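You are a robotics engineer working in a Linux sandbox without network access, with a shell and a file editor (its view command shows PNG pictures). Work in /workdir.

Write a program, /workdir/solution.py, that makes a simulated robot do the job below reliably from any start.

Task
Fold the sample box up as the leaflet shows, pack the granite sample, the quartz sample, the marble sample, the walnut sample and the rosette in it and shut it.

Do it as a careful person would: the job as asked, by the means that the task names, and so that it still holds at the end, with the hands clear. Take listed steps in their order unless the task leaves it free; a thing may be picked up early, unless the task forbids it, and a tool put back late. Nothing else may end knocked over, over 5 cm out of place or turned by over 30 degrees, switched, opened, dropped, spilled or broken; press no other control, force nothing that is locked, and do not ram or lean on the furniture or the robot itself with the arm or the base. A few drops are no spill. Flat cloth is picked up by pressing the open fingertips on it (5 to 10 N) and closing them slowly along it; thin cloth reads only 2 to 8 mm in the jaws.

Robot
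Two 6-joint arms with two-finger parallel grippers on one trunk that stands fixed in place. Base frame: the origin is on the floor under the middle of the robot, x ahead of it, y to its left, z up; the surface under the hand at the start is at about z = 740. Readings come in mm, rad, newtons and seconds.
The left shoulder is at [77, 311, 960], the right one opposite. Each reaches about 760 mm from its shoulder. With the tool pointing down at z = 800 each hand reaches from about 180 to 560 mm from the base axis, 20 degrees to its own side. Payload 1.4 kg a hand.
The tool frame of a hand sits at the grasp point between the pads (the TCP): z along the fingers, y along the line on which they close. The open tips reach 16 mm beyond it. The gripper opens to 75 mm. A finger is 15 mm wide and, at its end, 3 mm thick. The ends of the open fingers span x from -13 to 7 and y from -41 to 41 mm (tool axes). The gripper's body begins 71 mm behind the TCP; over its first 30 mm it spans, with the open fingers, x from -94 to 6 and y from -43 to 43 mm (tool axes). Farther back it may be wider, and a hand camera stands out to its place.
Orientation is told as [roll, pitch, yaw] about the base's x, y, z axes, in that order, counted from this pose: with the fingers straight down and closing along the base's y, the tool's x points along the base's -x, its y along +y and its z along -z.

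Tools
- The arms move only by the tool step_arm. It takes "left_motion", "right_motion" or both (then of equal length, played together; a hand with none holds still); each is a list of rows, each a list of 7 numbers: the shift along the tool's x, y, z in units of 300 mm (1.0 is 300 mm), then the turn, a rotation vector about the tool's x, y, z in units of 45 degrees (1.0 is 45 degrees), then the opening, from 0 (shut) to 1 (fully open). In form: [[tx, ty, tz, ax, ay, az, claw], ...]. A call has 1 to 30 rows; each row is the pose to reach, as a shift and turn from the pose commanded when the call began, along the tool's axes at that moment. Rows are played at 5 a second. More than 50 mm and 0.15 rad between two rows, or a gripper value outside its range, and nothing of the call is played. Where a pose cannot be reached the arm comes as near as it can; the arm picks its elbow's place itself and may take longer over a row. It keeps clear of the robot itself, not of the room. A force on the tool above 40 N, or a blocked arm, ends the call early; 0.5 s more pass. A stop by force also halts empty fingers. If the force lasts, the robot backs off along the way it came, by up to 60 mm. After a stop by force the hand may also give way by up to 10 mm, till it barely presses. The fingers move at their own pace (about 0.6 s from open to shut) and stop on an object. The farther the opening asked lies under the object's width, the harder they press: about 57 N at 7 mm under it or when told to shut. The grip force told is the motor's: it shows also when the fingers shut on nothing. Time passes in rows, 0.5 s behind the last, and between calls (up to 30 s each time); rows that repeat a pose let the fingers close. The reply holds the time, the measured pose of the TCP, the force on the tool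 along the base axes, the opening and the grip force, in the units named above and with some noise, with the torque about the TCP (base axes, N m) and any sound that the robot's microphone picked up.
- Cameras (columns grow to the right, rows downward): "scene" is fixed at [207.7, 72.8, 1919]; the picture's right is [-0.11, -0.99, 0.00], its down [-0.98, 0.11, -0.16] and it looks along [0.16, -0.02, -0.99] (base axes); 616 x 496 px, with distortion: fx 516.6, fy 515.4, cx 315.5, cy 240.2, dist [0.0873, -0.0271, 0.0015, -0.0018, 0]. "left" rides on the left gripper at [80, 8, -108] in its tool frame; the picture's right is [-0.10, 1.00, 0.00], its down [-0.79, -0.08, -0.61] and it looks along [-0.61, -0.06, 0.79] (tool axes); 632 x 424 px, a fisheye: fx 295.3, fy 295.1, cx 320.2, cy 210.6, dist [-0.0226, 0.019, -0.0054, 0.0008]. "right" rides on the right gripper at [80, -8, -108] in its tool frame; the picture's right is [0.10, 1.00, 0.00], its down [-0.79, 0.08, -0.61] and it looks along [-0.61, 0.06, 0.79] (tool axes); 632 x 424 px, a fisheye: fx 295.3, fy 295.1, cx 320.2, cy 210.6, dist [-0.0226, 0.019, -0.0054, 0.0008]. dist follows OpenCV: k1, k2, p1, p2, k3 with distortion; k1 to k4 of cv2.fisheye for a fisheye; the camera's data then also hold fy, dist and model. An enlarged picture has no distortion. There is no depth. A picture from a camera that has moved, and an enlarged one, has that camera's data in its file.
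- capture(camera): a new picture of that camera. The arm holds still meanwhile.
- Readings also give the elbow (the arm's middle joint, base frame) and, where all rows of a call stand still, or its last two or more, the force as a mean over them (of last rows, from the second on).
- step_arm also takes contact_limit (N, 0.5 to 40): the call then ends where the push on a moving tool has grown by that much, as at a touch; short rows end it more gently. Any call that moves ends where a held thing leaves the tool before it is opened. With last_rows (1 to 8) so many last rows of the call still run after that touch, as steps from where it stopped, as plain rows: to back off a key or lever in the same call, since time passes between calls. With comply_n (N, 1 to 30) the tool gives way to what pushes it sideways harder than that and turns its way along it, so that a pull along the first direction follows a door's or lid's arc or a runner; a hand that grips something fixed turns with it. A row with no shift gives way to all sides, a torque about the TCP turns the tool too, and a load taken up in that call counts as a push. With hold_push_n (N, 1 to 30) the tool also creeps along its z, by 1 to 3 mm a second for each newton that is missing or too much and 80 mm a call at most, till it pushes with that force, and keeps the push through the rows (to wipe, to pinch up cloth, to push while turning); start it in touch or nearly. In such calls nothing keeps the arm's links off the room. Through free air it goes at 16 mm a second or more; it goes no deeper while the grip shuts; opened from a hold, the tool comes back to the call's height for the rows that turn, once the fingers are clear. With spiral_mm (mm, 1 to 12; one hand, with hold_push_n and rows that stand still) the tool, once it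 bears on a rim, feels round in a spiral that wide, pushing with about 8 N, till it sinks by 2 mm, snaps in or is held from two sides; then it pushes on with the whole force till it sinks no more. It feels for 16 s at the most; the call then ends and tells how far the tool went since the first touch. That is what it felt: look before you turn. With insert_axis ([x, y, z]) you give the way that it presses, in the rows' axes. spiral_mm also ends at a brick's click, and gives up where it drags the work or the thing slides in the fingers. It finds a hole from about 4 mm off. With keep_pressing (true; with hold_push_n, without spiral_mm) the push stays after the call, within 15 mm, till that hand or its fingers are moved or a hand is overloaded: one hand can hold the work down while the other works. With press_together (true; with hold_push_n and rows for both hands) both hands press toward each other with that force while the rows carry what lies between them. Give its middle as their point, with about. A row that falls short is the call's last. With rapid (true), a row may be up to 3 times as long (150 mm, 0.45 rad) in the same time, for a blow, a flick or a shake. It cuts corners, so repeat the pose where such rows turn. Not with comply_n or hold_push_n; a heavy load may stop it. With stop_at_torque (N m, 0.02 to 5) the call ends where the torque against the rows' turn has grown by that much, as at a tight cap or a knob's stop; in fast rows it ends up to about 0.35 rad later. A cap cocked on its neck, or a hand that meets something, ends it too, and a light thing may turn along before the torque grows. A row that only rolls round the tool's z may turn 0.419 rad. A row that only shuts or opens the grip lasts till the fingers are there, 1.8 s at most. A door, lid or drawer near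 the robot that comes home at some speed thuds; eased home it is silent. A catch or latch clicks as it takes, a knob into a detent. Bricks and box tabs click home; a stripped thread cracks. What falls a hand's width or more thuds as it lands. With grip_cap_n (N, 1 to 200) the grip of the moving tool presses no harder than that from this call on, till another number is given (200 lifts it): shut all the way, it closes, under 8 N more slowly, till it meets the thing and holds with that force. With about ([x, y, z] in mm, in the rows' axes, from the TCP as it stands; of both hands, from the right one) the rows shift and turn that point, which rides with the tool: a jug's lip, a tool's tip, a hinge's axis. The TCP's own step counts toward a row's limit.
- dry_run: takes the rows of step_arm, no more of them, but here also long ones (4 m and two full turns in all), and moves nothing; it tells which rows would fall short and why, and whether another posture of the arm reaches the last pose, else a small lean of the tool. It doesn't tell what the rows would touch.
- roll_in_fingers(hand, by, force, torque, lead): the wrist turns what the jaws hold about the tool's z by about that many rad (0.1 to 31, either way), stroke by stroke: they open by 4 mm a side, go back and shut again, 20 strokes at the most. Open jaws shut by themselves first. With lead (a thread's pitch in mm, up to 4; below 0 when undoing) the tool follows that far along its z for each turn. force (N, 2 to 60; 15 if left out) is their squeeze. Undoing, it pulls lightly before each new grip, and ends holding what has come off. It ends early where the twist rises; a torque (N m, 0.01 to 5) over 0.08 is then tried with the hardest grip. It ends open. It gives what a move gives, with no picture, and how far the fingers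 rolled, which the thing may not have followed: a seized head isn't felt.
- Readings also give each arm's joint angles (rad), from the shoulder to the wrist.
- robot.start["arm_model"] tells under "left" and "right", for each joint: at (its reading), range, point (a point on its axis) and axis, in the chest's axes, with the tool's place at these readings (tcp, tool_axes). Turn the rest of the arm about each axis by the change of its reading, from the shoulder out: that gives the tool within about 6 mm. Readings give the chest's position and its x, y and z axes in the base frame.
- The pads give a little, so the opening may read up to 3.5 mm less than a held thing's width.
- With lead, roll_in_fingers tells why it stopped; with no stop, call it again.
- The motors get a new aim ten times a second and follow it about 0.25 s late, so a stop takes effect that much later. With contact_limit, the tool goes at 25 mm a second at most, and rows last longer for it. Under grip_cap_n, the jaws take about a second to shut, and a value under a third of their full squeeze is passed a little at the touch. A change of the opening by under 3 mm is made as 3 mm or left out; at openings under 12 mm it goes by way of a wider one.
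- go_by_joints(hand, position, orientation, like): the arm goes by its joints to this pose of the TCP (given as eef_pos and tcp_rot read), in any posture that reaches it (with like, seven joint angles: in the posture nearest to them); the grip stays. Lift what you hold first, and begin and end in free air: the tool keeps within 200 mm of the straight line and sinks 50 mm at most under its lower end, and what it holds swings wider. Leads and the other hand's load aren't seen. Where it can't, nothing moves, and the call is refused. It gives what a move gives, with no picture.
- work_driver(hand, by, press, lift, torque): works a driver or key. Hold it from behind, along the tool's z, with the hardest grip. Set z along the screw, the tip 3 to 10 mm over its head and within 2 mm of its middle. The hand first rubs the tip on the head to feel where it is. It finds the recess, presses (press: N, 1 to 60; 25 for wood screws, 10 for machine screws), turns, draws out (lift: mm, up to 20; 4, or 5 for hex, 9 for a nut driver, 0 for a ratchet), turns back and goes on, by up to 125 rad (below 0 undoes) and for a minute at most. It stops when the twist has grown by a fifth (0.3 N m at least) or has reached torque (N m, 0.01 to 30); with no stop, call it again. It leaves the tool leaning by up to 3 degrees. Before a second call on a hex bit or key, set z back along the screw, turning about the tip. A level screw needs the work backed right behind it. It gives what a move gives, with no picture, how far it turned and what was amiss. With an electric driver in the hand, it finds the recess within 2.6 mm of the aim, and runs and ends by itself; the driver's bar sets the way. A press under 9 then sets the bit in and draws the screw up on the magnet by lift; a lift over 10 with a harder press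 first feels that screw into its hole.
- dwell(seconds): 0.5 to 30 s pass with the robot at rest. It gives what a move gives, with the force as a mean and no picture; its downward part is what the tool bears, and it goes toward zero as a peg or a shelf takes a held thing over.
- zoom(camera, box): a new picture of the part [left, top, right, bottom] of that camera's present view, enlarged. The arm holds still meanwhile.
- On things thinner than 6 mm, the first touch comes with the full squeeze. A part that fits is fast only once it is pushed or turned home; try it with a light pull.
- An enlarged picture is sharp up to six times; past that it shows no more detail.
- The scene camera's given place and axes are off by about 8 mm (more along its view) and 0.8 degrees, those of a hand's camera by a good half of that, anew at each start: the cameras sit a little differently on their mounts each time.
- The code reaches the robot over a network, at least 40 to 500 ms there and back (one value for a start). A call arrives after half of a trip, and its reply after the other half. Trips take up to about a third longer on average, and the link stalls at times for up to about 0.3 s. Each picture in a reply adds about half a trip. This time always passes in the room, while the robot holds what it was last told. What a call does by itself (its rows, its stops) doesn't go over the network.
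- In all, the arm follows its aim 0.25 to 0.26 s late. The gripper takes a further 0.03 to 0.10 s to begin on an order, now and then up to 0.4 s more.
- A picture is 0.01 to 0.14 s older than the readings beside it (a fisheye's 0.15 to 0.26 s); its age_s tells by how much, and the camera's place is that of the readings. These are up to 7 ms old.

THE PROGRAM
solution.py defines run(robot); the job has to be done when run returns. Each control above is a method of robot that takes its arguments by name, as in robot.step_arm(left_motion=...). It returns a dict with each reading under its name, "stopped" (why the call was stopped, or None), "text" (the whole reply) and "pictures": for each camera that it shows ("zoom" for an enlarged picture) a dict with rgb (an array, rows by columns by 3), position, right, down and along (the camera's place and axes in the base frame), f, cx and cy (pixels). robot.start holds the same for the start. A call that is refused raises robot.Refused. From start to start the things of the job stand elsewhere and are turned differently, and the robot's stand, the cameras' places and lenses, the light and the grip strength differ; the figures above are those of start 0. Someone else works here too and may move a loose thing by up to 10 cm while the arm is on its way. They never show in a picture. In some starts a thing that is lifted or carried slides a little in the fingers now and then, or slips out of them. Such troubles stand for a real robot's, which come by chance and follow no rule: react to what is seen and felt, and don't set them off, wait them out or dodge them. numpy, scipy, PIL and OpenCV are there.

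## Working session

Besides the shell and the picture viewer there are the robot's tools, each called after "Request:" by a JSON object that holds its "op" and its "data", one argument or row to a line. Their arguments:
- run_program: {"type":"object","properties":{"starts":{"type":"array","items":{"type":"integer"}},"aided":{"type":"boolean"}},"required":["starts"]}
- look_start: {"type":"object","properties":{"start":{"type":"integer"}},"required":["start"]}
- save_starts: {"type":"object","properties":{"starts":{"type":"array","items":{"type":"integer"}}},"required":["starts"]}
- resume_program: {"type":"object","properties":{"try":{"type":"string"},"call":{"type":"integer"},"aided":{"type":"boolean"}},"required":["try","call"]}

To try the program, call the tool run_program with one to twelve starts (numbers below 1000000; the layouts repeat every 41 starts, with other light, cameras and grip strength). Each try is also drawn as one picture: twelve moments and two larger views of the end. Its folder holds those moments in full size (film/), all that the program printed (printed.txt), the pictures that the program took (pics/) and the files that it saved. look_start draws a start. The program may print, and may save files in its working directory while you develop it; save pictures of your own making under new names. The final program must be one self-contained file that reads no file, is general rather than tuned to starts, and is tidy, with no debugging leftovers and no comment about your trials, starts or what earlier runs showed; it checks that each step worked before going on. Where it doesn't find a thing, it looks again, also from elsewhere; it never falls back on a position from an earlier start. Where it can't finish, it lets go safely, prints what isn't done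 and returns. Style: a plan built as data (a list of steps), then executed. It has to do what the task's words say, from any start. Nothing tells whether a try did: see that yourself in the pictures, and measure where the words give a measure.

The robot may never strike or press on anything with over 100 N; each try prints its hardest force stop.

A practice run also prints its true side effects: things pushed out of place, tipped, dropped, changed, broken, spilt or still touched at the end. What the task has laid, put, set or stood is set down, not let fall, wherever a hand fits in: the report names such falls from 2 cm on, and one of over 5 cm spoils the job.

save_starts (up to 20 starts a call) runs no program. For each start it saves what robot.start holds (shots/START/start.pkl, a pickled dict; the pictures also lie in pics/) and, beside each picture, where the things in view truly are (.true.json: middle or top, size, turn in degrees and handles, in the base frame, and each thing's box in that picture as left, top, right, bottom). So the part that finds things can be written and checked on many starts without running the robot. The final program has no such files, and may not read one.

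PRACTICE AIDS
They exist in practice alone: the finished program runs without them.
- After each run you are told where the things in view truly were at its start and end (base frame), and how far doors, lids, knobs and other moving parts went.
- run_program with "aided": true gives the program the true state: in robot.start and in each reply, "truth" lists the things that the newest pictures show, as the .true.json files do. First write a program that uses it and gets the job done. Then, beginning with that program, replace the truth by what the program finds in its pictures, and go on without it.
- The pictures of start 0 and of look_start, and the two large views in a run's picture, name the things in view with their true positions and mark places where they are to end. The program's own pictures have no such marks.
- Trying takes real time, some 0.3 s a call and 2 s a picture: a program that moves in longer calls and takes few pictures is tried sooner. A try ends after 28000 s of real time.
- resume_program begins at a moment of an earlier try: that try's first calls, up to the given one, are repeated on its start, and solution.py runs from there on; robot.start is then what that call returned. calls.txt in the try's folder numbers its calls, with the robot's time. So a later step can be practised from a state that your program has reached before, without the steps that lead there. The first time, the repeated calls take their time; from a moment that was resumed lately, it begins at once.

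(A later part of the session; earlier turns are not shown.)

```bash
cd /workdir && wc -l src/*.py && ls exp | tail -40 && ls runs | tail -8
```

```text
  198 src/a_base.py
  169 src/b_arm.py
   97 src/c_box.py
  119 src/d_view.py
  140 src/dev.py
  474 src/e_strokes.py
  214 src/f_room.py
    5 src/g_eyes.py
  256 src/h_job.py
 1672 total
e1.py
e10.py
e11.py
e12.py
e13.py
e14.py
e15.py
e16.py
e17.py
e18.py
e19.py
e2.py
e20.py
e21.py
e22.py
e23.py
e24.py
e25.py
e26.py
e27.py
e28.py
e29.py
e3.py
e30.py
e31.py
e32.py
e33.py
e4.py
e5.py
e6.py
e7.py
e8.py
e9.py
053_start39
054_start39
055_start39
056_start39
057_start39
058_start39
059_start39
060_start39
```

```bash
cd /workdir && cat src/h_job.py
```

```text
# ----------------------------------------------------------------- the job

PARK = {hand: Pose((235, s * 480, 960), rz(-s * 50) @ TOOL_DOWN) for hand, s in (("left", 1), ("right", -1))}
RAISED = 13.0    # a panel that stands off the table by this angle can be forked


def differ(a, b):
    """How far the corners of the box lie apart at two poses."""
    return norm(a.p - b.p) + 2 * abs(wrap(a.yaw() - b.yaw()))


class Job:
    def __init__(self, robot):
        self.body = Body(robot)
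        self.arms = self.body.arms
        self.scene = Scene(self.arms)
        self.eyes = Eyes(self.body, self.scene)
        self.coming = []

    # Moving about

    def way_room(self, hand, stops, gap):
        """The room along a way by the joints: at its tightest, and at its two ends."""
        scene, other = self.scene, self.arms[OTHER[hand]]
        stops = np.clip(stops, LOWEST + 1, HIGHEST - 1)
        q = np.concatenate([np.linspace(a, b, 10) for a, b in zip(stops, stops[1:])]) + self.arms[hand].offset
        tools, body = tool_at(hand, q), balls(hand, q)
        rooms = [apart(body, balls(other.name, other.q + other.offset)), (scene.off_furniture(body) - BALL_RADII).min(-1),
                 tools.p[:, 2] - TABLE_Z - 40]
        if scene.box:
            rooms.append(off_hand(tools.inv().spread(scene.box @ card_points(scene.angles)), gap).min(-1))
        rooms = np.array(rooms)
        return (rooms - np.minimum(rooms[:, [0, -1]].min(1) - 3, 20)[:, None]).min()

    def travel(self, hand, goal, gap=None):
        """Takes a hand through free air."""
        arm = self.arms[hand]
        gap = arm.gap if gap is None else gap
        start, end = arm.q_goal, arm.solve(goal)
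        ways = [[end]]
        for height in (870, 930, 1000, 1080):
            first, last = (arm.solve(p.shifted(UP * max(0, height - p.p[2]))) for p in (arm.goal, goal))
            ways += [[first, last, end], [first, arm.solve(PARK[hand].shifted(UP * max(0, height - 960))), last, end]]
        ways = ways[:1] + ways[1::2] + ways[2::2]
        rooms = [self.way_room(hand, [start] + way, gap) for way in ways]
        stop = self.body.move({hand: self.body.swing(hand, ways[np.argmax(np.minimum(rooms, 0))], gap) + [To(rows=2)]}, rapid=True)
        if arm.in_doubt and not stop:
            self.body.wait(0.6)
            arm.recover_aim()
            stop = self.body.move({hand: [To(goal, gap, rows=2)]})
        return stop

    def park(self, *hands):
        for hand in hands or HANDS:
            if norm(self.arms[hand].goal.p - PARK[hand].p) > 20:
                self.travel(hand, PARK[hand])

    def hover(self, hand, stroke):
        """Takes a hand to where a stroke begins and looks; tells whether the box is about where it was thought to be."""
        box, first = self.scene.box, stroke.keys()[0]
        stop = self.travel(hand, box @ first.pose, first.gap)
        self.eyes.check_box(hand)
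        return not stop and differ(box, self.scene.box) < 25

    def play(self, hand, way, box=None, cap=200):
        return self.body.move({hand: way}, box or self.scene.box, grip_cap_n=cap)

    # Making room

    def carry(self, hand, pick, boxes):
        self.park(OTHER[hand])
        if not self.hover(hand, self.scene.handles()[pick]):
            return False
        handle, end = self.scene.handles()[pick], boxes[-1]
        way = [to.placed(self.scene.box) for to in handle.land()] + [handle.at(out=2).placed(box) for box in boxes[1:]]
        stop = self.play(hand, way + [handle.at(rows=3).placed(end)], Pose())
        self.scene.box = self.arms[hand].pose @ handle.at().pose.inv()
        self.scene.box = on_table(*self.scene.box.p[:2], self.scene.box.yaw())
        self.play(hand, handle.leave())
        self.eyes.check_box(hand)
        return not stop and differ(end, self.scene.box) < 30

    def arrange(self, step):
        """Finds a hand with room for the step, carrying the box where it must."""
        scene = self.scene
        for attempt in range(6):
            act = step.act(scene.angles)
            cast = scene.cast(act, scene.box)
            if cast.score > (9 if attempt == 0 else -5) and cast.room > 7:
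                break
            legs = scene.carrying(act, self.wishes(step))
            if legs is None and cast.room <= TIGHT and scene.samples:
                self.clear_away()
            elif not legs:
                break
            else:
                all(self.carry(*leg) for leg in legs)
        else:
            cast = scene.cast(step.act(scene.angles), scene.box)
        if cast.room <= 0:
            raise Trouble("no hand has room for it")
        return cast

    def wishes(self, step):
        angles, acts = self.scene.angles, []
        for before, after in zip([step] + self.coming, self.coming[:3]):
            angles = {**angles, **before.leaves}
            acts.append(after.act(angles))
        return acts

    def begin(self, step):
        """Has the helping hand hold the box and the main hand hover; gives the main hand and the strokes."""
        for _ in range(4):
            cast = self.arrange(step)
            hand, helper = cast.hand, OTHER[cast.hand]

            def strokes():
                return [kinds[i] for kinds, i in zip(step.kinds(self.scene.angles), cast.picks)]

            if len(cast.picks) > 1:
                self.park(hand)
                if not self.hover(helper, strokes()[1]):
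                    continue
                holder = strokes()[1]
                self.play(helper, holder.land())
                self.hover(hand, strokes()[0])
                return hand, [strokes()[0], holder] + strokes()[2:]
            self.park(helper)
            if self.hover(hand, strokes()[0]):
                return hand, strokes()
        raise Trouble("the box does not stay in its place")

    def finish(self, hand, stroke, holder=None):
        box = self.scene.box
        self.play(hand, stroke.leave())
        if holder:
            self.play(OTHER[hand], holder.leave(), box)

    # Folding

    def flip(self, step):
        hand, (flip,) = self.begin(step)
        roll = 0
        stop = self.play(hand, flip.land()) or self.play(hand, [To(gap=0)], cap=flip.SQUEEZE)
        if not stop and flip.gripped(self.arms[hand].width):
            for k in (1, 2):
                stop = stop or self.play(hand, flip.roll(roll, k * flip.ROLL / 2), cap=flip.SQUEEZE + k % 2)
                roll = roll if stop else k * flip.ROLL / 2
        self.play(hand, flip.leave(roll))
        self.eyes.check_box(hand, step.leaves)

    def crease(self, step):
        """Forks a panel, bends it over, holds it there till the crease has set and lets it spring back."""
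        hand, strokes = self.begin(step)
        if not self.play(hand, strokes[0].fork() + strokes[0].bend()):
            self.body.wait(4)
        self.finish(hand, *strokes)
        self.eyes.check_box(hand, step.leaves)

    def backing(self, hand, roll, box):
        """Where the tip of the finger that backs the front wall is."""
        arm = self.arms[hand]
        return box.inv() @ (arm.pose @ vec(0, roll.side * arm.width / 2, 16))

    def roll(self, step):
        hand, (roll, holder, *pinches, second) = self.begin(step)
        first = next(pinch for pinch in pinches if pinch.name != second.name)
        helper, box, self.body.heard = OTHER[hand], self.scene.box, ""
        N = lambda h, text: (print(tip(self, hand, vec(0, roll.side * self.arms[hand].width / 2, 16)), '|', tip(self, helper)), self.eyes.note(h, text))
        self.play(hand, roll.land() + roll.stand())
        N(hand, "stand")
        self.play(hand, roll.beak())
        N(hand, "beak")
        if any(a.in_doubt for a in self.arms.values()) or abs(self.backing(hand, roll, box)[2] - 38) > 11: raise Trouble('beak')
        self.play(helper, holder.leave())
        self.scene.angles.update(roll.moves)
        self.travel(helper, box @ first.keys()[0].pose, first.keys()[0].gap)
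        self.play(helper, first.land())
        N(helper, "A")
        self.play(helper, first.leave())
        self.travel(helper, box @ second.keys()[0].pose, second.keys()[0].gap)
        self.play(helper, second.land(10))
        N(helper, "B")
        save_state(self, 'B', hand, roll, second)
        self.roll2(step, hand, roll, second)

    def roll2(self, step, hand, roll, second):
        helper = OTHER[hand]
        N = lambda h, text: (print(tip(self, hand, vec(0, roll.side * self.arms[hand].width / 2, 16)), '|', tip(self, helper)), self.eyes.note(h, text))
        roll.height = self.backing(hand, roll, self.scene.box)[2]
        for to in roll.roll():
            self.play(hand, [to])
            N(hand, "rolled")
        self.play(helper, second.leave())
        self.park(helper)
        N(hand, "alone")
        for to in roll.squeeze():
            self.play(hand, [to])
            N(hand, "squeezed")
        save_state(self, 'squeezed', hand, roll, second)
        self.play(hand, [roll.palm(6, 10, rows=2)], cap=7)
        N(hand, "palm")
        self.play(hand, [roll.palm(0, 28, speed=60)], cap=8)
        for _ in range(3):
            self.body.wait(3)
            N(hand, "pressed " + self.body.heard)
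        self.finish(hand, roll)
        self.eyes.check_box(hand, step.leaves)


class Step:
    """One step of the plan: what does it, its strokes (the main one first) and the angles that it is to leave."""

    def __init__(self, title, do, kinds, leaves, least, tries=4):
        self.title, self.do, self.kinds, self.leaves, self.least, self.tries = title, do, kinds, leaves, least, tries

    def act(self, angles):
        return Act(angles, *self.kinds(angles))

    def done(self, scene):
        return all(scene.angles[name] >= angle for name, angle in self.least.items())


def bend_steps(title, name, least):
    return [Step(title, Job.flip, lambda angles: [Flip.kinds(name, angles)], {name: 16}, {name: RAISED}, 7),
            Step(title, Job.crease, lambda angles: [Bend.kinds(name, angles)], {name: 70}, {name: least})]


def ear_step(name):
    return Step(f"fold the {name} in", Job.crease, lambda angles: [Twist.kinds(name, angles), Hold.kinds((-25, 0, 25))], {name: 63}, {name: 52})


def roll_kinds(angles):
    right, left = (Pinch.kinds(side + " side", angles, (95,), (-50, -25, 0, 25, 50)) for side in SIDES)
    return [Roll.kinds(angles), Hold.kinds((20, 40)), right, left, right + left]


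def make_plan(sides):
    plan = []
    for side in sides:
        plan += bend_steps(f"fold the {side} side up", side + " side", 61)
    plan += bend_steps("crease the inner wall", "inner wall", 58)
    for name in (sides[0] + " lid wing", sides[1] + " lid wing", "lid flap"):
        plan += bend_steps(f"crease the {name}", name, 61)
    plan += [ear_step(f"{side} {end} ear") for end in ("front", "back") for side in sides]
    plan += [Step("lift the back wall", Job.crease, lambda angles: [Heave.kinds(angles), Hold.kinds((-40, -10))],
                  {"back wall": 34}, {"back wall": 29}),
             Step("fold the back wall up", Job.crease, lambda angles: [Shove.kinds(angles), Hold.kinds((-58, -45))],
                  {"back wall": 52}, {"back wall": 47}),
             Step("fold the front wall up", Job.crease, lambda angles: [Raise.kinds(angles), Hold.kinds((10, 35))],
                  {"front wall": 36}, {"front wall": 26}),
             Step("roll the inner wall in", Job.roll, roll_kinds,
                  {"front wall": 90, "wall top": 85, "inner wall": 95, "right side": 89, "left side": 89}, {"front wall": 84, "wall top": 68}, 1)]
    return plan
```

```bash
cd /workdir && cat src/e_strokes.py
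```

```text
# ----------------------------------------------------------------- strokes
# A stroke gives the waypoints of one hand in the frame of the box.

def upright(camera, lean=0.0, toward=0.0):
    """Tool axes with the fingers down and the camera toward azimuth `camera`; the top then leans toward `toward`."""
    return rz(toward) @ ry(lean) @ rz(camera - toward) @ np.diag([1.0, -1.0, -1.0])


def across(lean, side, tilt):
    """Tool axes for fingers that close across a crease. The top leans outward by `lean` and toward the camera,
    which is on `side`, by `tilt`."""
    return ry(lean) @ rx(-tilt * side) @ upright(90 * side)


def tool(at, R, point=TIP):
    """The pose that has `point` of the tool at `at`."""
    return Pose(at - R @ point, R)


def rim(width, angle, strip=0.0):
    """The lower edge of a panel's free rim in its crease's frame; a strip behind the crease turns half as far."""
    return vec(0, 0, CARD / 2) + ry(-angle) @ vec(width, 0, -CARD / 2) + (ry(-angle / 2) - np.eye(3)) @ vec(strip, 0, 0)


class Stroke:
    hands = HANDS
    touches = ()      # the panels that it is meant to touch
    moves = {}        # the angles to which it takes panels
    beside = [slice(None)]    # the keys that it is at during each stroke of the other hand
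    cost = 0.0        # how much less it is liked than the plainest of its kind
    farthest = 900.0  # how far from the shoulder the arm is firm enough for it

    def keys(self):
        """The waypoints by which its room is judged; the first is where it begins."""
        raise NotImplementedError


class Flip(Stroke):
    """Starts a panel off the table: one fingertip pins the card behind the crease, the other grips the rim and
    the hand rolls over."""

    ROLL, PIN, SQUEEZE = 34.0, 24.0, 17
    farthest = 475.0

    def __init__(self, name, angles, along, side, tilt):
        self.frame, self.side, self.tilt = PANELS[name].frame(along), side, tilt
        self.pin = vec(-2.5 if name == "inner wall" else -4, 0, CARD)
        self.span = rim(PANELS[name].width, max(angles[name], 0))[0] + 1
        self.touches, self.cost = (name,), abs(tilt) / 2 + abs(along) / 30

    @classmethod
    def kinds(cls, name, angles):
        return [cls(name, angles, a, s, t) for a in PANELS[name].grips for s in (1, -1) for t in (-15, 0, 15)]

    def at(self, roll, wider=0.0, shift=(0, 0, 0), pin=0.0, lift=0.0, **how):
        gap = self.span + wider
        inner, outer = vec(6 * np.sign(self.tilt), -self.side * (gap / 2 + 3), 16), vec(0, self.side * gap / 2, 16)
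        pose = tool(self.pin + shift, across(3 - roll, self.side, self.tilt), inner)
        lift = lift * (ry(-roll) @ UP)
        return To(pose, gap if wider else None, [(-pin * UP - lift, inner), (lift, outer)], **how).placed(self.frame)

    def land(self):
        return [self.at(0, 7, (-2, 0, 8)), self.at(0, 7, (-2, 0, -1), speed=50), self.at(0, 7, (-2, 0, -1), self.PIN - 3, -7, speed=100)]

    def gripped(self, width):
        """Takes in where the fingers found the rim; tells whether they did."""
        off = self.span - 1 - width
        self.pin[0] += np.clip(off, -6, 6)
        self.span -= np.clip(off, -6, 6)
        return abs(off) < 9

    def roll(self, start, end):
        return [self.at(a, pin=self.PIN, lift=6 * min(a / 24, 1)) for a in np.linspace(start, end, 3)[1:]]

    def leave(self, roll=ROLL):
        return [self.at(roll, 12, pin=8, rows=2), self.at(roll, 12, (0, 0, 2)), self.at(roll, 12, (0, 0, 50))]

    def keys(self):
        return [self.at(0, 7, (-2, 0, 65)), self.land()[-1], self.at(self.ROLL, 1, pin=self.PIN, lift=6), self.leave()[-1]]


class Bend(Stroke):
    """Forks the rim of a raised panel, pinches it and bends it well over, so that it springs back about upright."""

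    def __init__(self, name, angles, along, side, tilt, lean, top):
        panel, self.top = PANELS[name], top
        self.frame, self.width, self.side, self.tilt = panel.frame(along), panel.width, side, tilt
        self.rest, self.strip = max(angles[name], 13), 6.9 * (name == "inner wall")
        self.lean = min(lean, 90 - self.rest)
        self.depth = min((rim(self.width, self.rest)[2] - 3 * sin(self.lean) - 0.5) / cos(self.lean) - 6 * abs(sin(tilt)), 24)
        self.touches = (name, *(n for n in PANELS if PANELS[n].parent == name))
        self.cost = abs(tilt) / 3 + abs(along) / 30 + abs(lean - 15) / 2 + (124 - top) * 0.6

    @classmethod
    def kinds(cls, name, angles):
        return [cls(name, angles, a, s, t, lean, top) for a in PANELS[name].grips for s in (1, -1) for t in (-15, 0, 15)
                for lean, top in ((15, 124), (8, 124), (15, 100))]

    def gap(self, angle):
        slant = max(90 - self.lean - angle, 0)
        return (self.depth * sin(slant) + CARD) / cos(slant)

    def at(self, angle, wider=0.0, shift=(0, 0, 0), press=0.0, **how):
        gap = min(self.gap(angle) + max(wider, 0), OPEN)
        place = rim(self.width, angle, self.strip * (angle > self.rest)) + shift
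        pose = tool(place, across(min(self.lean, 90 - angle), self.side, self.tilt), vec(0, self.side * gap / 2, 16 - self.depth))
        return To(pose, gap + min(wider, 0), [(-press * UP, TIP)], **how).placed(self.frame)

    def fork(self):
        return [self.at(self.rest, 12, (8, 0, 30)), self.at(self.rest, 12, (5, 0, 0), speed=80), self.at(self.rest, rows=2)]

    def bend(self):
        return ([self.at(a, -2) for a in np.linspace(self.rest, 90 - self.lean, 9)[1:]] + [self.at(90 - self.lean, -3)]
                + [self.at(a, -3, press=4) for a in np.linspace(90 - self.lean, self.top, 8)[1:]] + [To(rows=2)])

    def leave(self):
        return [self.at(a, -3) for a in (self.top - 18, 85, 75)] + [self.at(75, 24, (8, 0, 0), rows=2), self.at(75, 24, (10, 0, 50))]

    def keys(self):
        return [self.at(self.rest, 12, (8, 0, 60)), self.fork()[1], self.at(90, -3), self.at(self.top, -3, press=4), self.leave()[-1]]


class Hold(Stroke):
    """The shut fingertips pressed on the floor of the box."""

    PRESS = 18.0

    def __init__(self, place, camera, lean, toward):
        self.place, self.R = vec(*place, CARD), upright(camera, lean, toward)
        self.corner = vec(6, 3, 16) * np.r_[-np.sign(np.round(self.R[2, :2], 2)), 1]
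        self.cost = abs(lean - 20) / 4

    @classmethod
    def kinds(cls, rows):
        return [cls((x, y), c + t, lean, t) for x in (-40, 0, 40) for y in rows for t in range(0, 360, 45)
                for lean, c in ((10, 0), (25, 0), (25, 45), (25, -45), (25, 90), (25, -90), (40, 75), (40, -75))]

    def at(self, height, press=0.0, **how):
        return To(tool(self.place + height * UP, self.R, self.corner), 0, [(-press * UP, self.corner)], **how)

    def land(self):
        return [self.at(8), self.at(-1, speed=50), self.at(-1, self.PRESS, speed=100)]

    def leave(self):
        return [self.at(-1), self.at(85)]

    def keys(self):
        return [self.at(85), self.at(0, self.PRESS)]


class Twist(Stroke):
    """Pinches an ear from above and turns it round its crease."""

    TOP, WALL = 110.0, 80.0

    def __init__(self, name, angles, side, tilt):
        wall = PANELS[name].parent
        self.frame, self.side, self.tilt = PANELS[wall].frame(), side, tilt
        self.end = np.sign(PANELS[name].out[1] * PANELS[wall].out[0])
        self.rest, self.start = angles[wall], angles[name]
        self.touches, self.moves, self.cost = (name, wall), {name: self.TOP, wall: self.WALL}, abs(tilt) / 3

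    @classmethod
    def kinds(cls, name, angles):
        return [cls(name, angles, s, t) for s in (1, -1) for t in (-15, 0, 15)]

    def at(self, angle, gap=0.0, out=0.0, wall=WALL, **how):
        radius = 32 if self.side != self.end else 42
        ear = turn_about((0, 0, CARD / 2), ry(90 - wall)) @ turn_about((0, self.end * 78, 0), rz(self.end * angle))
        pose = ear @ tool(vec(0, self.end * (78 + radius), 30 + out), across(0, self.side, self.tilt))
        return To(pose, gap, [], **how).placed(self.frame)

    def fork(self):
        to_rest = Pose(self.frame.R @ (rim(45, self.rest) - rim(45, self.WALL)))
        return [self.at(self.start, 40, 60).placed(to_rest), self.at(self.start, 40, speed=100).placed(to_rest), self.at(self.start, 3, rows=3)]

    def bend(self):
        return ([self.at(a, speed=np.interp(a, (30, 80), (150, 50))) for a in np.linspace(self.start, self.TOP, 10)]
                + [self.at(self.TOP, rows=3)])

    def leave(self):
        wall = (self.WALL + self.rest) / 2
        return [self.at(90), self.at(75), self.at(75, 36, wall=wall, rows=3), self.at(75, 36, 60, wall=wall)]

    def keys(self):
        return self.fork()[:2] + [self.at(a) for a in (55, self.TOP)] + self.leave()[-1:]


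class Raise(Stroke):
    """Pinches the standing inner wall and lifts the front wall by it."""

    TOP, DEPTH = 78.0, 22.0
    touches, moves = ("front wall", "wall top", "inner wall"), {"front wall": TOP, "inner wall": 30}

    def __init__(self, angles, side, tilt):
        self.frame, self.side, self.tilt = PANELS["front wall"].frame(), side, tilt
        self.start, self.rest = angles["front wall"], angles["wall top"] + angles["inner wall"]
        self.cost = abs(tilt) / 3

    @classmethod
    def kinds(cls, angles):
        return [cls(angles, s, t) for s in (1, -1) for t in (-15, 0, 15)]

    def at(self, angle, gap=0.0, out=0.0, lift=0.0, **how):
        slope = min(self.rest + angle, np.interp(angle, (0, self.TOP), (self.rest + 15, 105)))
        place = vec(0, 0, CARD / 2) + ry(-angle) @ vec(57.9, 0, 0) + ry(-slope) @ vec(49.1 - self.DEPTH + out, 0, 0)
        return To(tool(place, across(90 - slope, self.side, self.tilt)), gap, [(ry(-angle) @ UP * lift, TIP)], **how).placed(self.frame)

    def fork(self):
        return [self.at(self.start, 44, 60), self.at(self.start, 44, speed=100), self.at(self.start, 3, rows=3), self.at(self.start)]

    def bend(self):
        return [self.at(a, lift=2.5, speed=100) for a in np.linspace(self.start, self.TOP, 9)[1:]] + [self.at(self.TOP, lift=2.5, rows=2)]

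    def leave(self):
        return [self.at(60), self.at(42), self.at(42, 40, rows=3), self.at(42, 40, 45)]

    def keys(self):
        return self.fork()[:2] + [self.at(35), self.bend()[-1]] + self.leave()[-1:]


class Heave(Stroke):
    """Pinches a wing hard and swings the lid and the back wall up by it."""

    TOP = 78.0
    touches = ("back wall", "lid", "lid flap", "right lid wing", "left lid wing")
    moves = {"back wall": TOP, "lid": 0}

    def __init__(self, wing, angles, camera, tilt, slant):
        name = wing + " lid wing"
        self.sign, self.camera, self.tilt, self.slant = SIDES[wing], camera, tilt, slant
        self.rest, self.back, self.lid = angles[name], angles["back wall"], angles["lid"]
        self.frame = PANELS[name].frame(self.sign * np.interp(tilt, (20, 60), (-25, 5)))
        self.cost = abs(tilt - 30) / 10 + abs(slant - 80) / 5

    @classmethod
    def kinds(cls, angles):
        grips = [(-1, 0), (-1, 20), (1, 15), (1, 30), (1, 45), (1, 60)]
        return [cls(w, angles, c, t, slant) for w in SIDES for c, t in grips for slant in (68, 80, 95)]

    def at(self, back, lid, gap=0.0, out=0.0, pull=0.0, **how):
        R = across(90 - self.slant, self.sign * self.camera, self.tilt * self.camera)
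        place = vec(0, 0, CARD / 2) + ry(-(self.rest if gap else self.slant)) @ vec(17, 0, 0)
        flat = self.frame @ tool(place - out * R[:, 2], R)
        hinge = flat.inv() @ vec(92 * self.sign, 132.6, 1.5)
        pose = fold({"back wall": back, "lid": lid})["lid"] @ flat
        return To(pose, gap, [(rx(back) @ UP * pull, hinge)], **how)

    def fork(self):
        start = self.back, self.lid
        return [self.at(*start, 40, 55), self.at(*start, 40, speed=100), self.at(*start, 3, rows=3), self.at(*start)]

    def bend(self):
        way = np.linspace((self.back, self.lid), (self.TOP, -7), 8)[1:]
        return [self.at(b, lid, pull=np.interp(b, (20, 80), (2, 4)), speed=120) for b, lid in way] + [To(rows=2)]

    def leave(self):
        rest = 36
        return [self.at(rest + 15, -3, pull=1), self.at(rest, -3), self.at(rest, -3, 40, rows=3), self.at(rest, -3, 40, 55)]

    def keys(self):
        return self.fork()[:2] + self.bend()[3:7:3] + self.leave()[-1:]


class Shove(Stroke):
    """Shut fingertips reach behind one end of the raised back wall and push it forward."""

    TOP, PUSH = 110.0, 7.5
    touches = ("back wall", "lid", "right back ear", "left back ear", "right lid wing", "left lid wing")
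    moves = {"back wall": TOP, "lid": 3}

    def __init__(self, angles, end, behind, lean, camera):
        self.end, self.rest, self.behind, self.lean, self.camera = end, angles["back wall"], behind, lean, camera
        self.cost = abs(lean - 50) / 3 + abs(behind) / 10

    @classmethod
    def kinds(cls, angles):
        return [cls(angles, *how) for how in product((1, -1), (-15, 0, 15), (42, 50), (-90, 90))]

    def at(self, angle, clear=0.0, out=0.0, push=0.0, **how):
        along, normal = vec(0, cos(angle), sin(angle)), vec(0, -sin(angle), cos(angle))
        place = vec(self.end * (80 + out), 81.6, 1.5) + 42 * along - (7 + clear) * normal + UP * max(out - 45, 0) * 1.5
        toward = 90 - self.end * (90 - np.interp(angle, (50, 105), (self.behind, 45)))
        R = upright(toward + self.end * self.camera, np.interp(angle, (50, 105), (self.lean, 30)), toward)
        return To(tool(place, R), 0, [(push * normal, TIP)], **how)

    def fork(self):
        return [self.at(self.rest, 8, 45), self.at(self.rest, 8, speed=80)]

    def bend(self, top=TOP, push=PUSH):
        return [self.at(a, push=np.interp(a, (self.rest, 70, top), (0, 3, push)), speed=80) for a in np.linspace(self.rest, top, 8)] + [To(rows=2)]

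    def leave(self):
        return [self.at(90, push=2), self.at(60), self.at(55, 10), self.at(55, 10, 45), self.at(55, 10, 80)]

    def keys(self):
        return [self.at(self.rest, 8, 80)] + self.fork() + self.bend()[-2:-1]


class Pinch(Stroke):
    """Pinches a side from above at an angle, to carry the box or to set the side upright."""

    def __init__(self, name, angles, along, side, tilt, angle):
        self.frame, self.side, self.tilt = PANELS[name].frame(along), side, tilt
        self.name, self.rest, self.angle = name, angles[name], max(angle, min(angles[name], 90))
        self.touches = (name, *(n for n in PANELS if PANELS[n].parent == name))
        self.cost = abs(tilt) / 3 + abs(along) / 30 + abs(self.angle - self.rest) / 8

    @classmethod
    def kinds(cls, name, angles, upright, places=(-50, 0, 50)):
        return [cls(name, angles, *how) for how in product(places, (1, -1), (-15, 0, 15, 30), upright)]

    def at(self, angle=None, gap=0.0, out=0.0, press=0.0, **how):
        place = vec(0, 0, CARD / 2 + out) + ry(-(angle or self.angle)) @ vec(47, 0, 0)
        return To(tool(place, across(90 - self.angle, self.side, self.tilt), vec(0, 0, 0)), gap, [(-press * UP, TIP)], **how).placed(self.frame)

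    def land(self, press=0.0):
        return [self.at(self.rest, 44, speed=100), self.at(gap=6, rows=4), self.at(), self.at(press=press, rows=3)]

    def leave(self):
        slack = (self.rest + self.angle) / 2
        return [self.at(rows=2), self.at(slack, 44, rows=3), self.at(slack, 44, 60)]

    def keys(self):
        return [self.at(self.rest, 44, 60), self.at(self.rest, 44), self.at()]


class Roll(Stroke):
    """One finger stands the front wall up and backs it; the other rolls the inner wall down over the ears.
    The palm then presses the tabs into their slots."""

    LEVER = 35.0
    touches = ("front wall", "wall top", "inner wall", "right front ear", "left front ear", "right side", "left side")
    moves, beside = {"front wall": 90, "inner wall": 78}, [slice(0, 4), slice(3, 4), slice(3, 4), slice(3, 5)]

    def __init__(self, angles, side, along, tilt):
        self.side, self.along, self.tilt, self.rest = side, side * along, tilt, min(angles["front wall"], 60)
        self.height, self.cost = 38.0, abs(tilt) / 5

    @classmethod
    def kinds(cls, angles):
        return [cls(angles, s, a, t) for s in (1, -1) for a in (30, 50) for t in (-12, 0, 12)]

    def at(self, y, z, lean, gap, back=(0, 0), lead=(0, 0), shut=False, speed=80, **how):
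        """The backing pad's tip is at (y, z); `back` and `lead` are the two fingers' forces."""
        tips = [vec(0, k * self.side * gap / 2, 16) for k in (1, -1)]
        pose = tool(vec(self.along, y, z), rz(-90) @ across(lean, self.side, self.tilt), tips[0])
        return To(pose, 0 if shut else gap, [(vec(0, *f), tip) for f, tip in zip((back, lead), tips)], speed, **how)

    def behind(self, angle, clear=0.0, out=0.0, gap=OPEN, **how):
        along, normal = vec(-cos(angle), sin(angle)), vec(sin(angle), cos(angle))
        force = (angle - self.rest) * (0.07 * normal - 0.035 * along)
        return self.at(*(vec(-81.6, 1.5) + (38 + out) * along - (1.5 + clear) * normal), 44, gap, force, **how)

    def land(self):
        return [self.behind(self.rest, 10, 62), self.behind(self.rest, 14, 30, speed=150), self.behind(self.rest, 12)]

    def stand(self):
        return [self.behind(a) for a in np.linspace(self.rest, 86, 6)] + [self.behind(86, gap=56, rows=3)]

    def beak(self):
        return [self.at(-85, 40, 65, 60, (4, -2), rows=2), self.at(-84, 40, 65, 25, (4, -2), rows=4), self.clamp()]

    def clamp(self, push=7):
        return self.at(-84, 41, 65, 25, (push, -5), (0, -13), rows=4)

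    def over(self, slope, back, lead, clear=0.0, shut=False):
        """The leading tip is on the inner wall where that slopes up from the wall's top by this angle."""
        normal = vec(-sin(slope), cos(slope))
        tip = vec(-81.6 - min(slope, 0) / 15, 59) + self.LEVER * vec(cos(slope), sin(slope)) + (1.5 + clear) * normal
        y, z = tip - (-83, min(self.height, tip[1]))
        return self.at(-83, tip[1] - z, np.degrees(np.arctan2(z, y)), np.hypot(y, z), back, -lead * normal, shut, rows=3)

    def roll(self):
        return [self.at(-84, self.height, 60, 44, (8, -3), rows=4), self.over(22, (8, -3), 0, 4), self.over(10, (8, -3), 2), self.over(-5, (7, -4), 5)]

    def squeeze(self):
        return [self.over(-25, (7, -5), 6), self.over(-45, (9, -8), 8), self.over(-60, (12, -11), 13),
                self.over(-88, (0, -20), 0, shut=True)]

    def palm(self, height, press=0.0, gap=None, **how):
        corner, pose = vec(-94, 0, -71), tool(vec(self.along, -77.5, 0), rz(-90) @ across(0, self.side, -26))
        return To(pose.shifted(UP * (56 + height - (pose @ corner)[2])), gap, [(-press * UP, corner)], **how)

    def leave(self):
        return [self.palm(0), self.palm(2, gap=30, rows=3), self.palm(25), self.at(-96, 80, 10, 30)]

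    def keys(self):
        return (self.land()[::2] + [self.stand()[-1], self.clamp(), self.roll()[-1], self.squeeze()[-1]]
                + [self.palm(0, 30, 12), self.leave()[-1]])


def lid_point(back, opening, along, depth=0.0):
    """A point `along` the lid from its hinge and `depth` under it; `opening` is the lid's slope above the rim."""
    return (vec(0, 81.6, 1.5) + 51 * vec(0, cos(back), sin(back)) + along * vec(0, -cos(opening), sin(opening))
            - depth * vec(0, sin(opening), cos(opening)))


class Tuck(Stroke):
    """Shut fingertips press a wing inward and lead the lid down by it."""

    WAY = [(62, 85), (72, 68), (82, 58), (88, 52), (90, 45), (90, 38), (90, 30)]
    ALONG, DEPTH, PUSH = 45.0, 24.0, 5.5

    def __init__(self, wing, angles, camera, lean, turn):
        self.sign, self.rest = SIDES[wing], angles[wing + " lid wing"]
        self.start = angles["back wall"], 180 - angles["back wall"] - angles["lid"]
        toward = 90 - self.sign * (90 - turn)
        self.R = upright(toward + camera, lean, toward)
        self.touches = (wing + " lid wing", wing + " side")
        self.cost = abs(lean - 38) / 4 + abs(turn) / 10 + (abs(camera) != 90) * 3

    @classmethod
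    def kinds(cls, wing, angles):
        return [cls(wing, angles, c, lean, t) for c in (90, -90) for lean in (38, 48) for t in (-25, 0, 25)]

    def at(self, back, opening, wing, clear=0.0, height=0.0, push=0.0, pull=0.0, **how):
        place = lid_point(back, opening, self.ALONG, self.DEPTH * sin(wing)) + height * UP
        place[0] = self.sign * (96.4 + self.DEPTH * cos(wing) + clear)
        return To(tool(place, self.R), 0, [(vec(-self.sign * push, -pull, 0), TIP)], **how)

    def land(self):
        return [self.at(*self.start, self.rest, 20), self.at(*self.start, self.rest, 2, speed=80), self.at(*self.start, 110, push=self.PUSH, speed=60)]

    def lower(self):
        return [self.at(b, a, 110, push=self.PUSH, pull=np.interp(b, (self.start[0], 90), (0, 1.3)), speed=60)
                for b, a in self.WAY if a < self.start[1]]

    def leave(self):
        return [self.at(*self.WAY[-1], 90, 5, 5, pull=1), self.at(*self.WAY[-1], 90, 25, 20), self.at(*self.WAY[-1], 90, 50, 70)]

    def keys(self):
        return [self.at(*self.start, self.rest, 45, 50)] + self.land()[:1] + self.lower()[-1:] + self.leave()[-1:]


class Take(Stroke):
    """Grips a sample across its width, in the sample's frame."""

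    hands = ("left",)
    FORCE = 28

    def __init__(self, name, quarter, tilt, skew=0.0):
        self.width, self.tilt, self.quarter = SAMPLES[name][1], tilt, quarter
        turn = rz(90 * quarter + skew)
        self.grip = tool(turn @ vec(0, -3 * sin(tilt), 4 + 6 * abs(sin(tilt))), turn @ across(0, 1, tilt))
        self.cost = abs(tilt - 10) / 6 + abs(skew) / 3

    @classmethod
    def kinds(cls, name, tilts, skews=(0,)):
        quarters = (1, 3) if SAMPLES[name][0] > SAMPLES[name][1] else range(4)
        return [cls(name, *how) for how in product(quarters, tilts, skews)]

    def at(self, height, gap=0.0, **how):
        return To(self.grip.shifted(height * UP), gap, [], **how)

    def keys(self):
        return [self.at(70, OPEN), self.at(0, OPEN)]


class Put(Take):
    """Sets a sample down at its place in the box."""

    def __init__(self, name, quarter, tilt):
        super().__init__(name, quarter, tilt)
        self.grip = self.grip.shifted(vec(*PLACES[name][:2], CARD))

    @classmethod
    def kinds(cls, name, tilts=(0, 12, 22)):
        return [cls(name, q, t) for q in ((1, 3) if PLACES[name][2] == "y" else (0, 2)) for t in tilts]

    def keys(self):
        return [self.at(70, self.width), self.at(0, self.width + 6)]
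```

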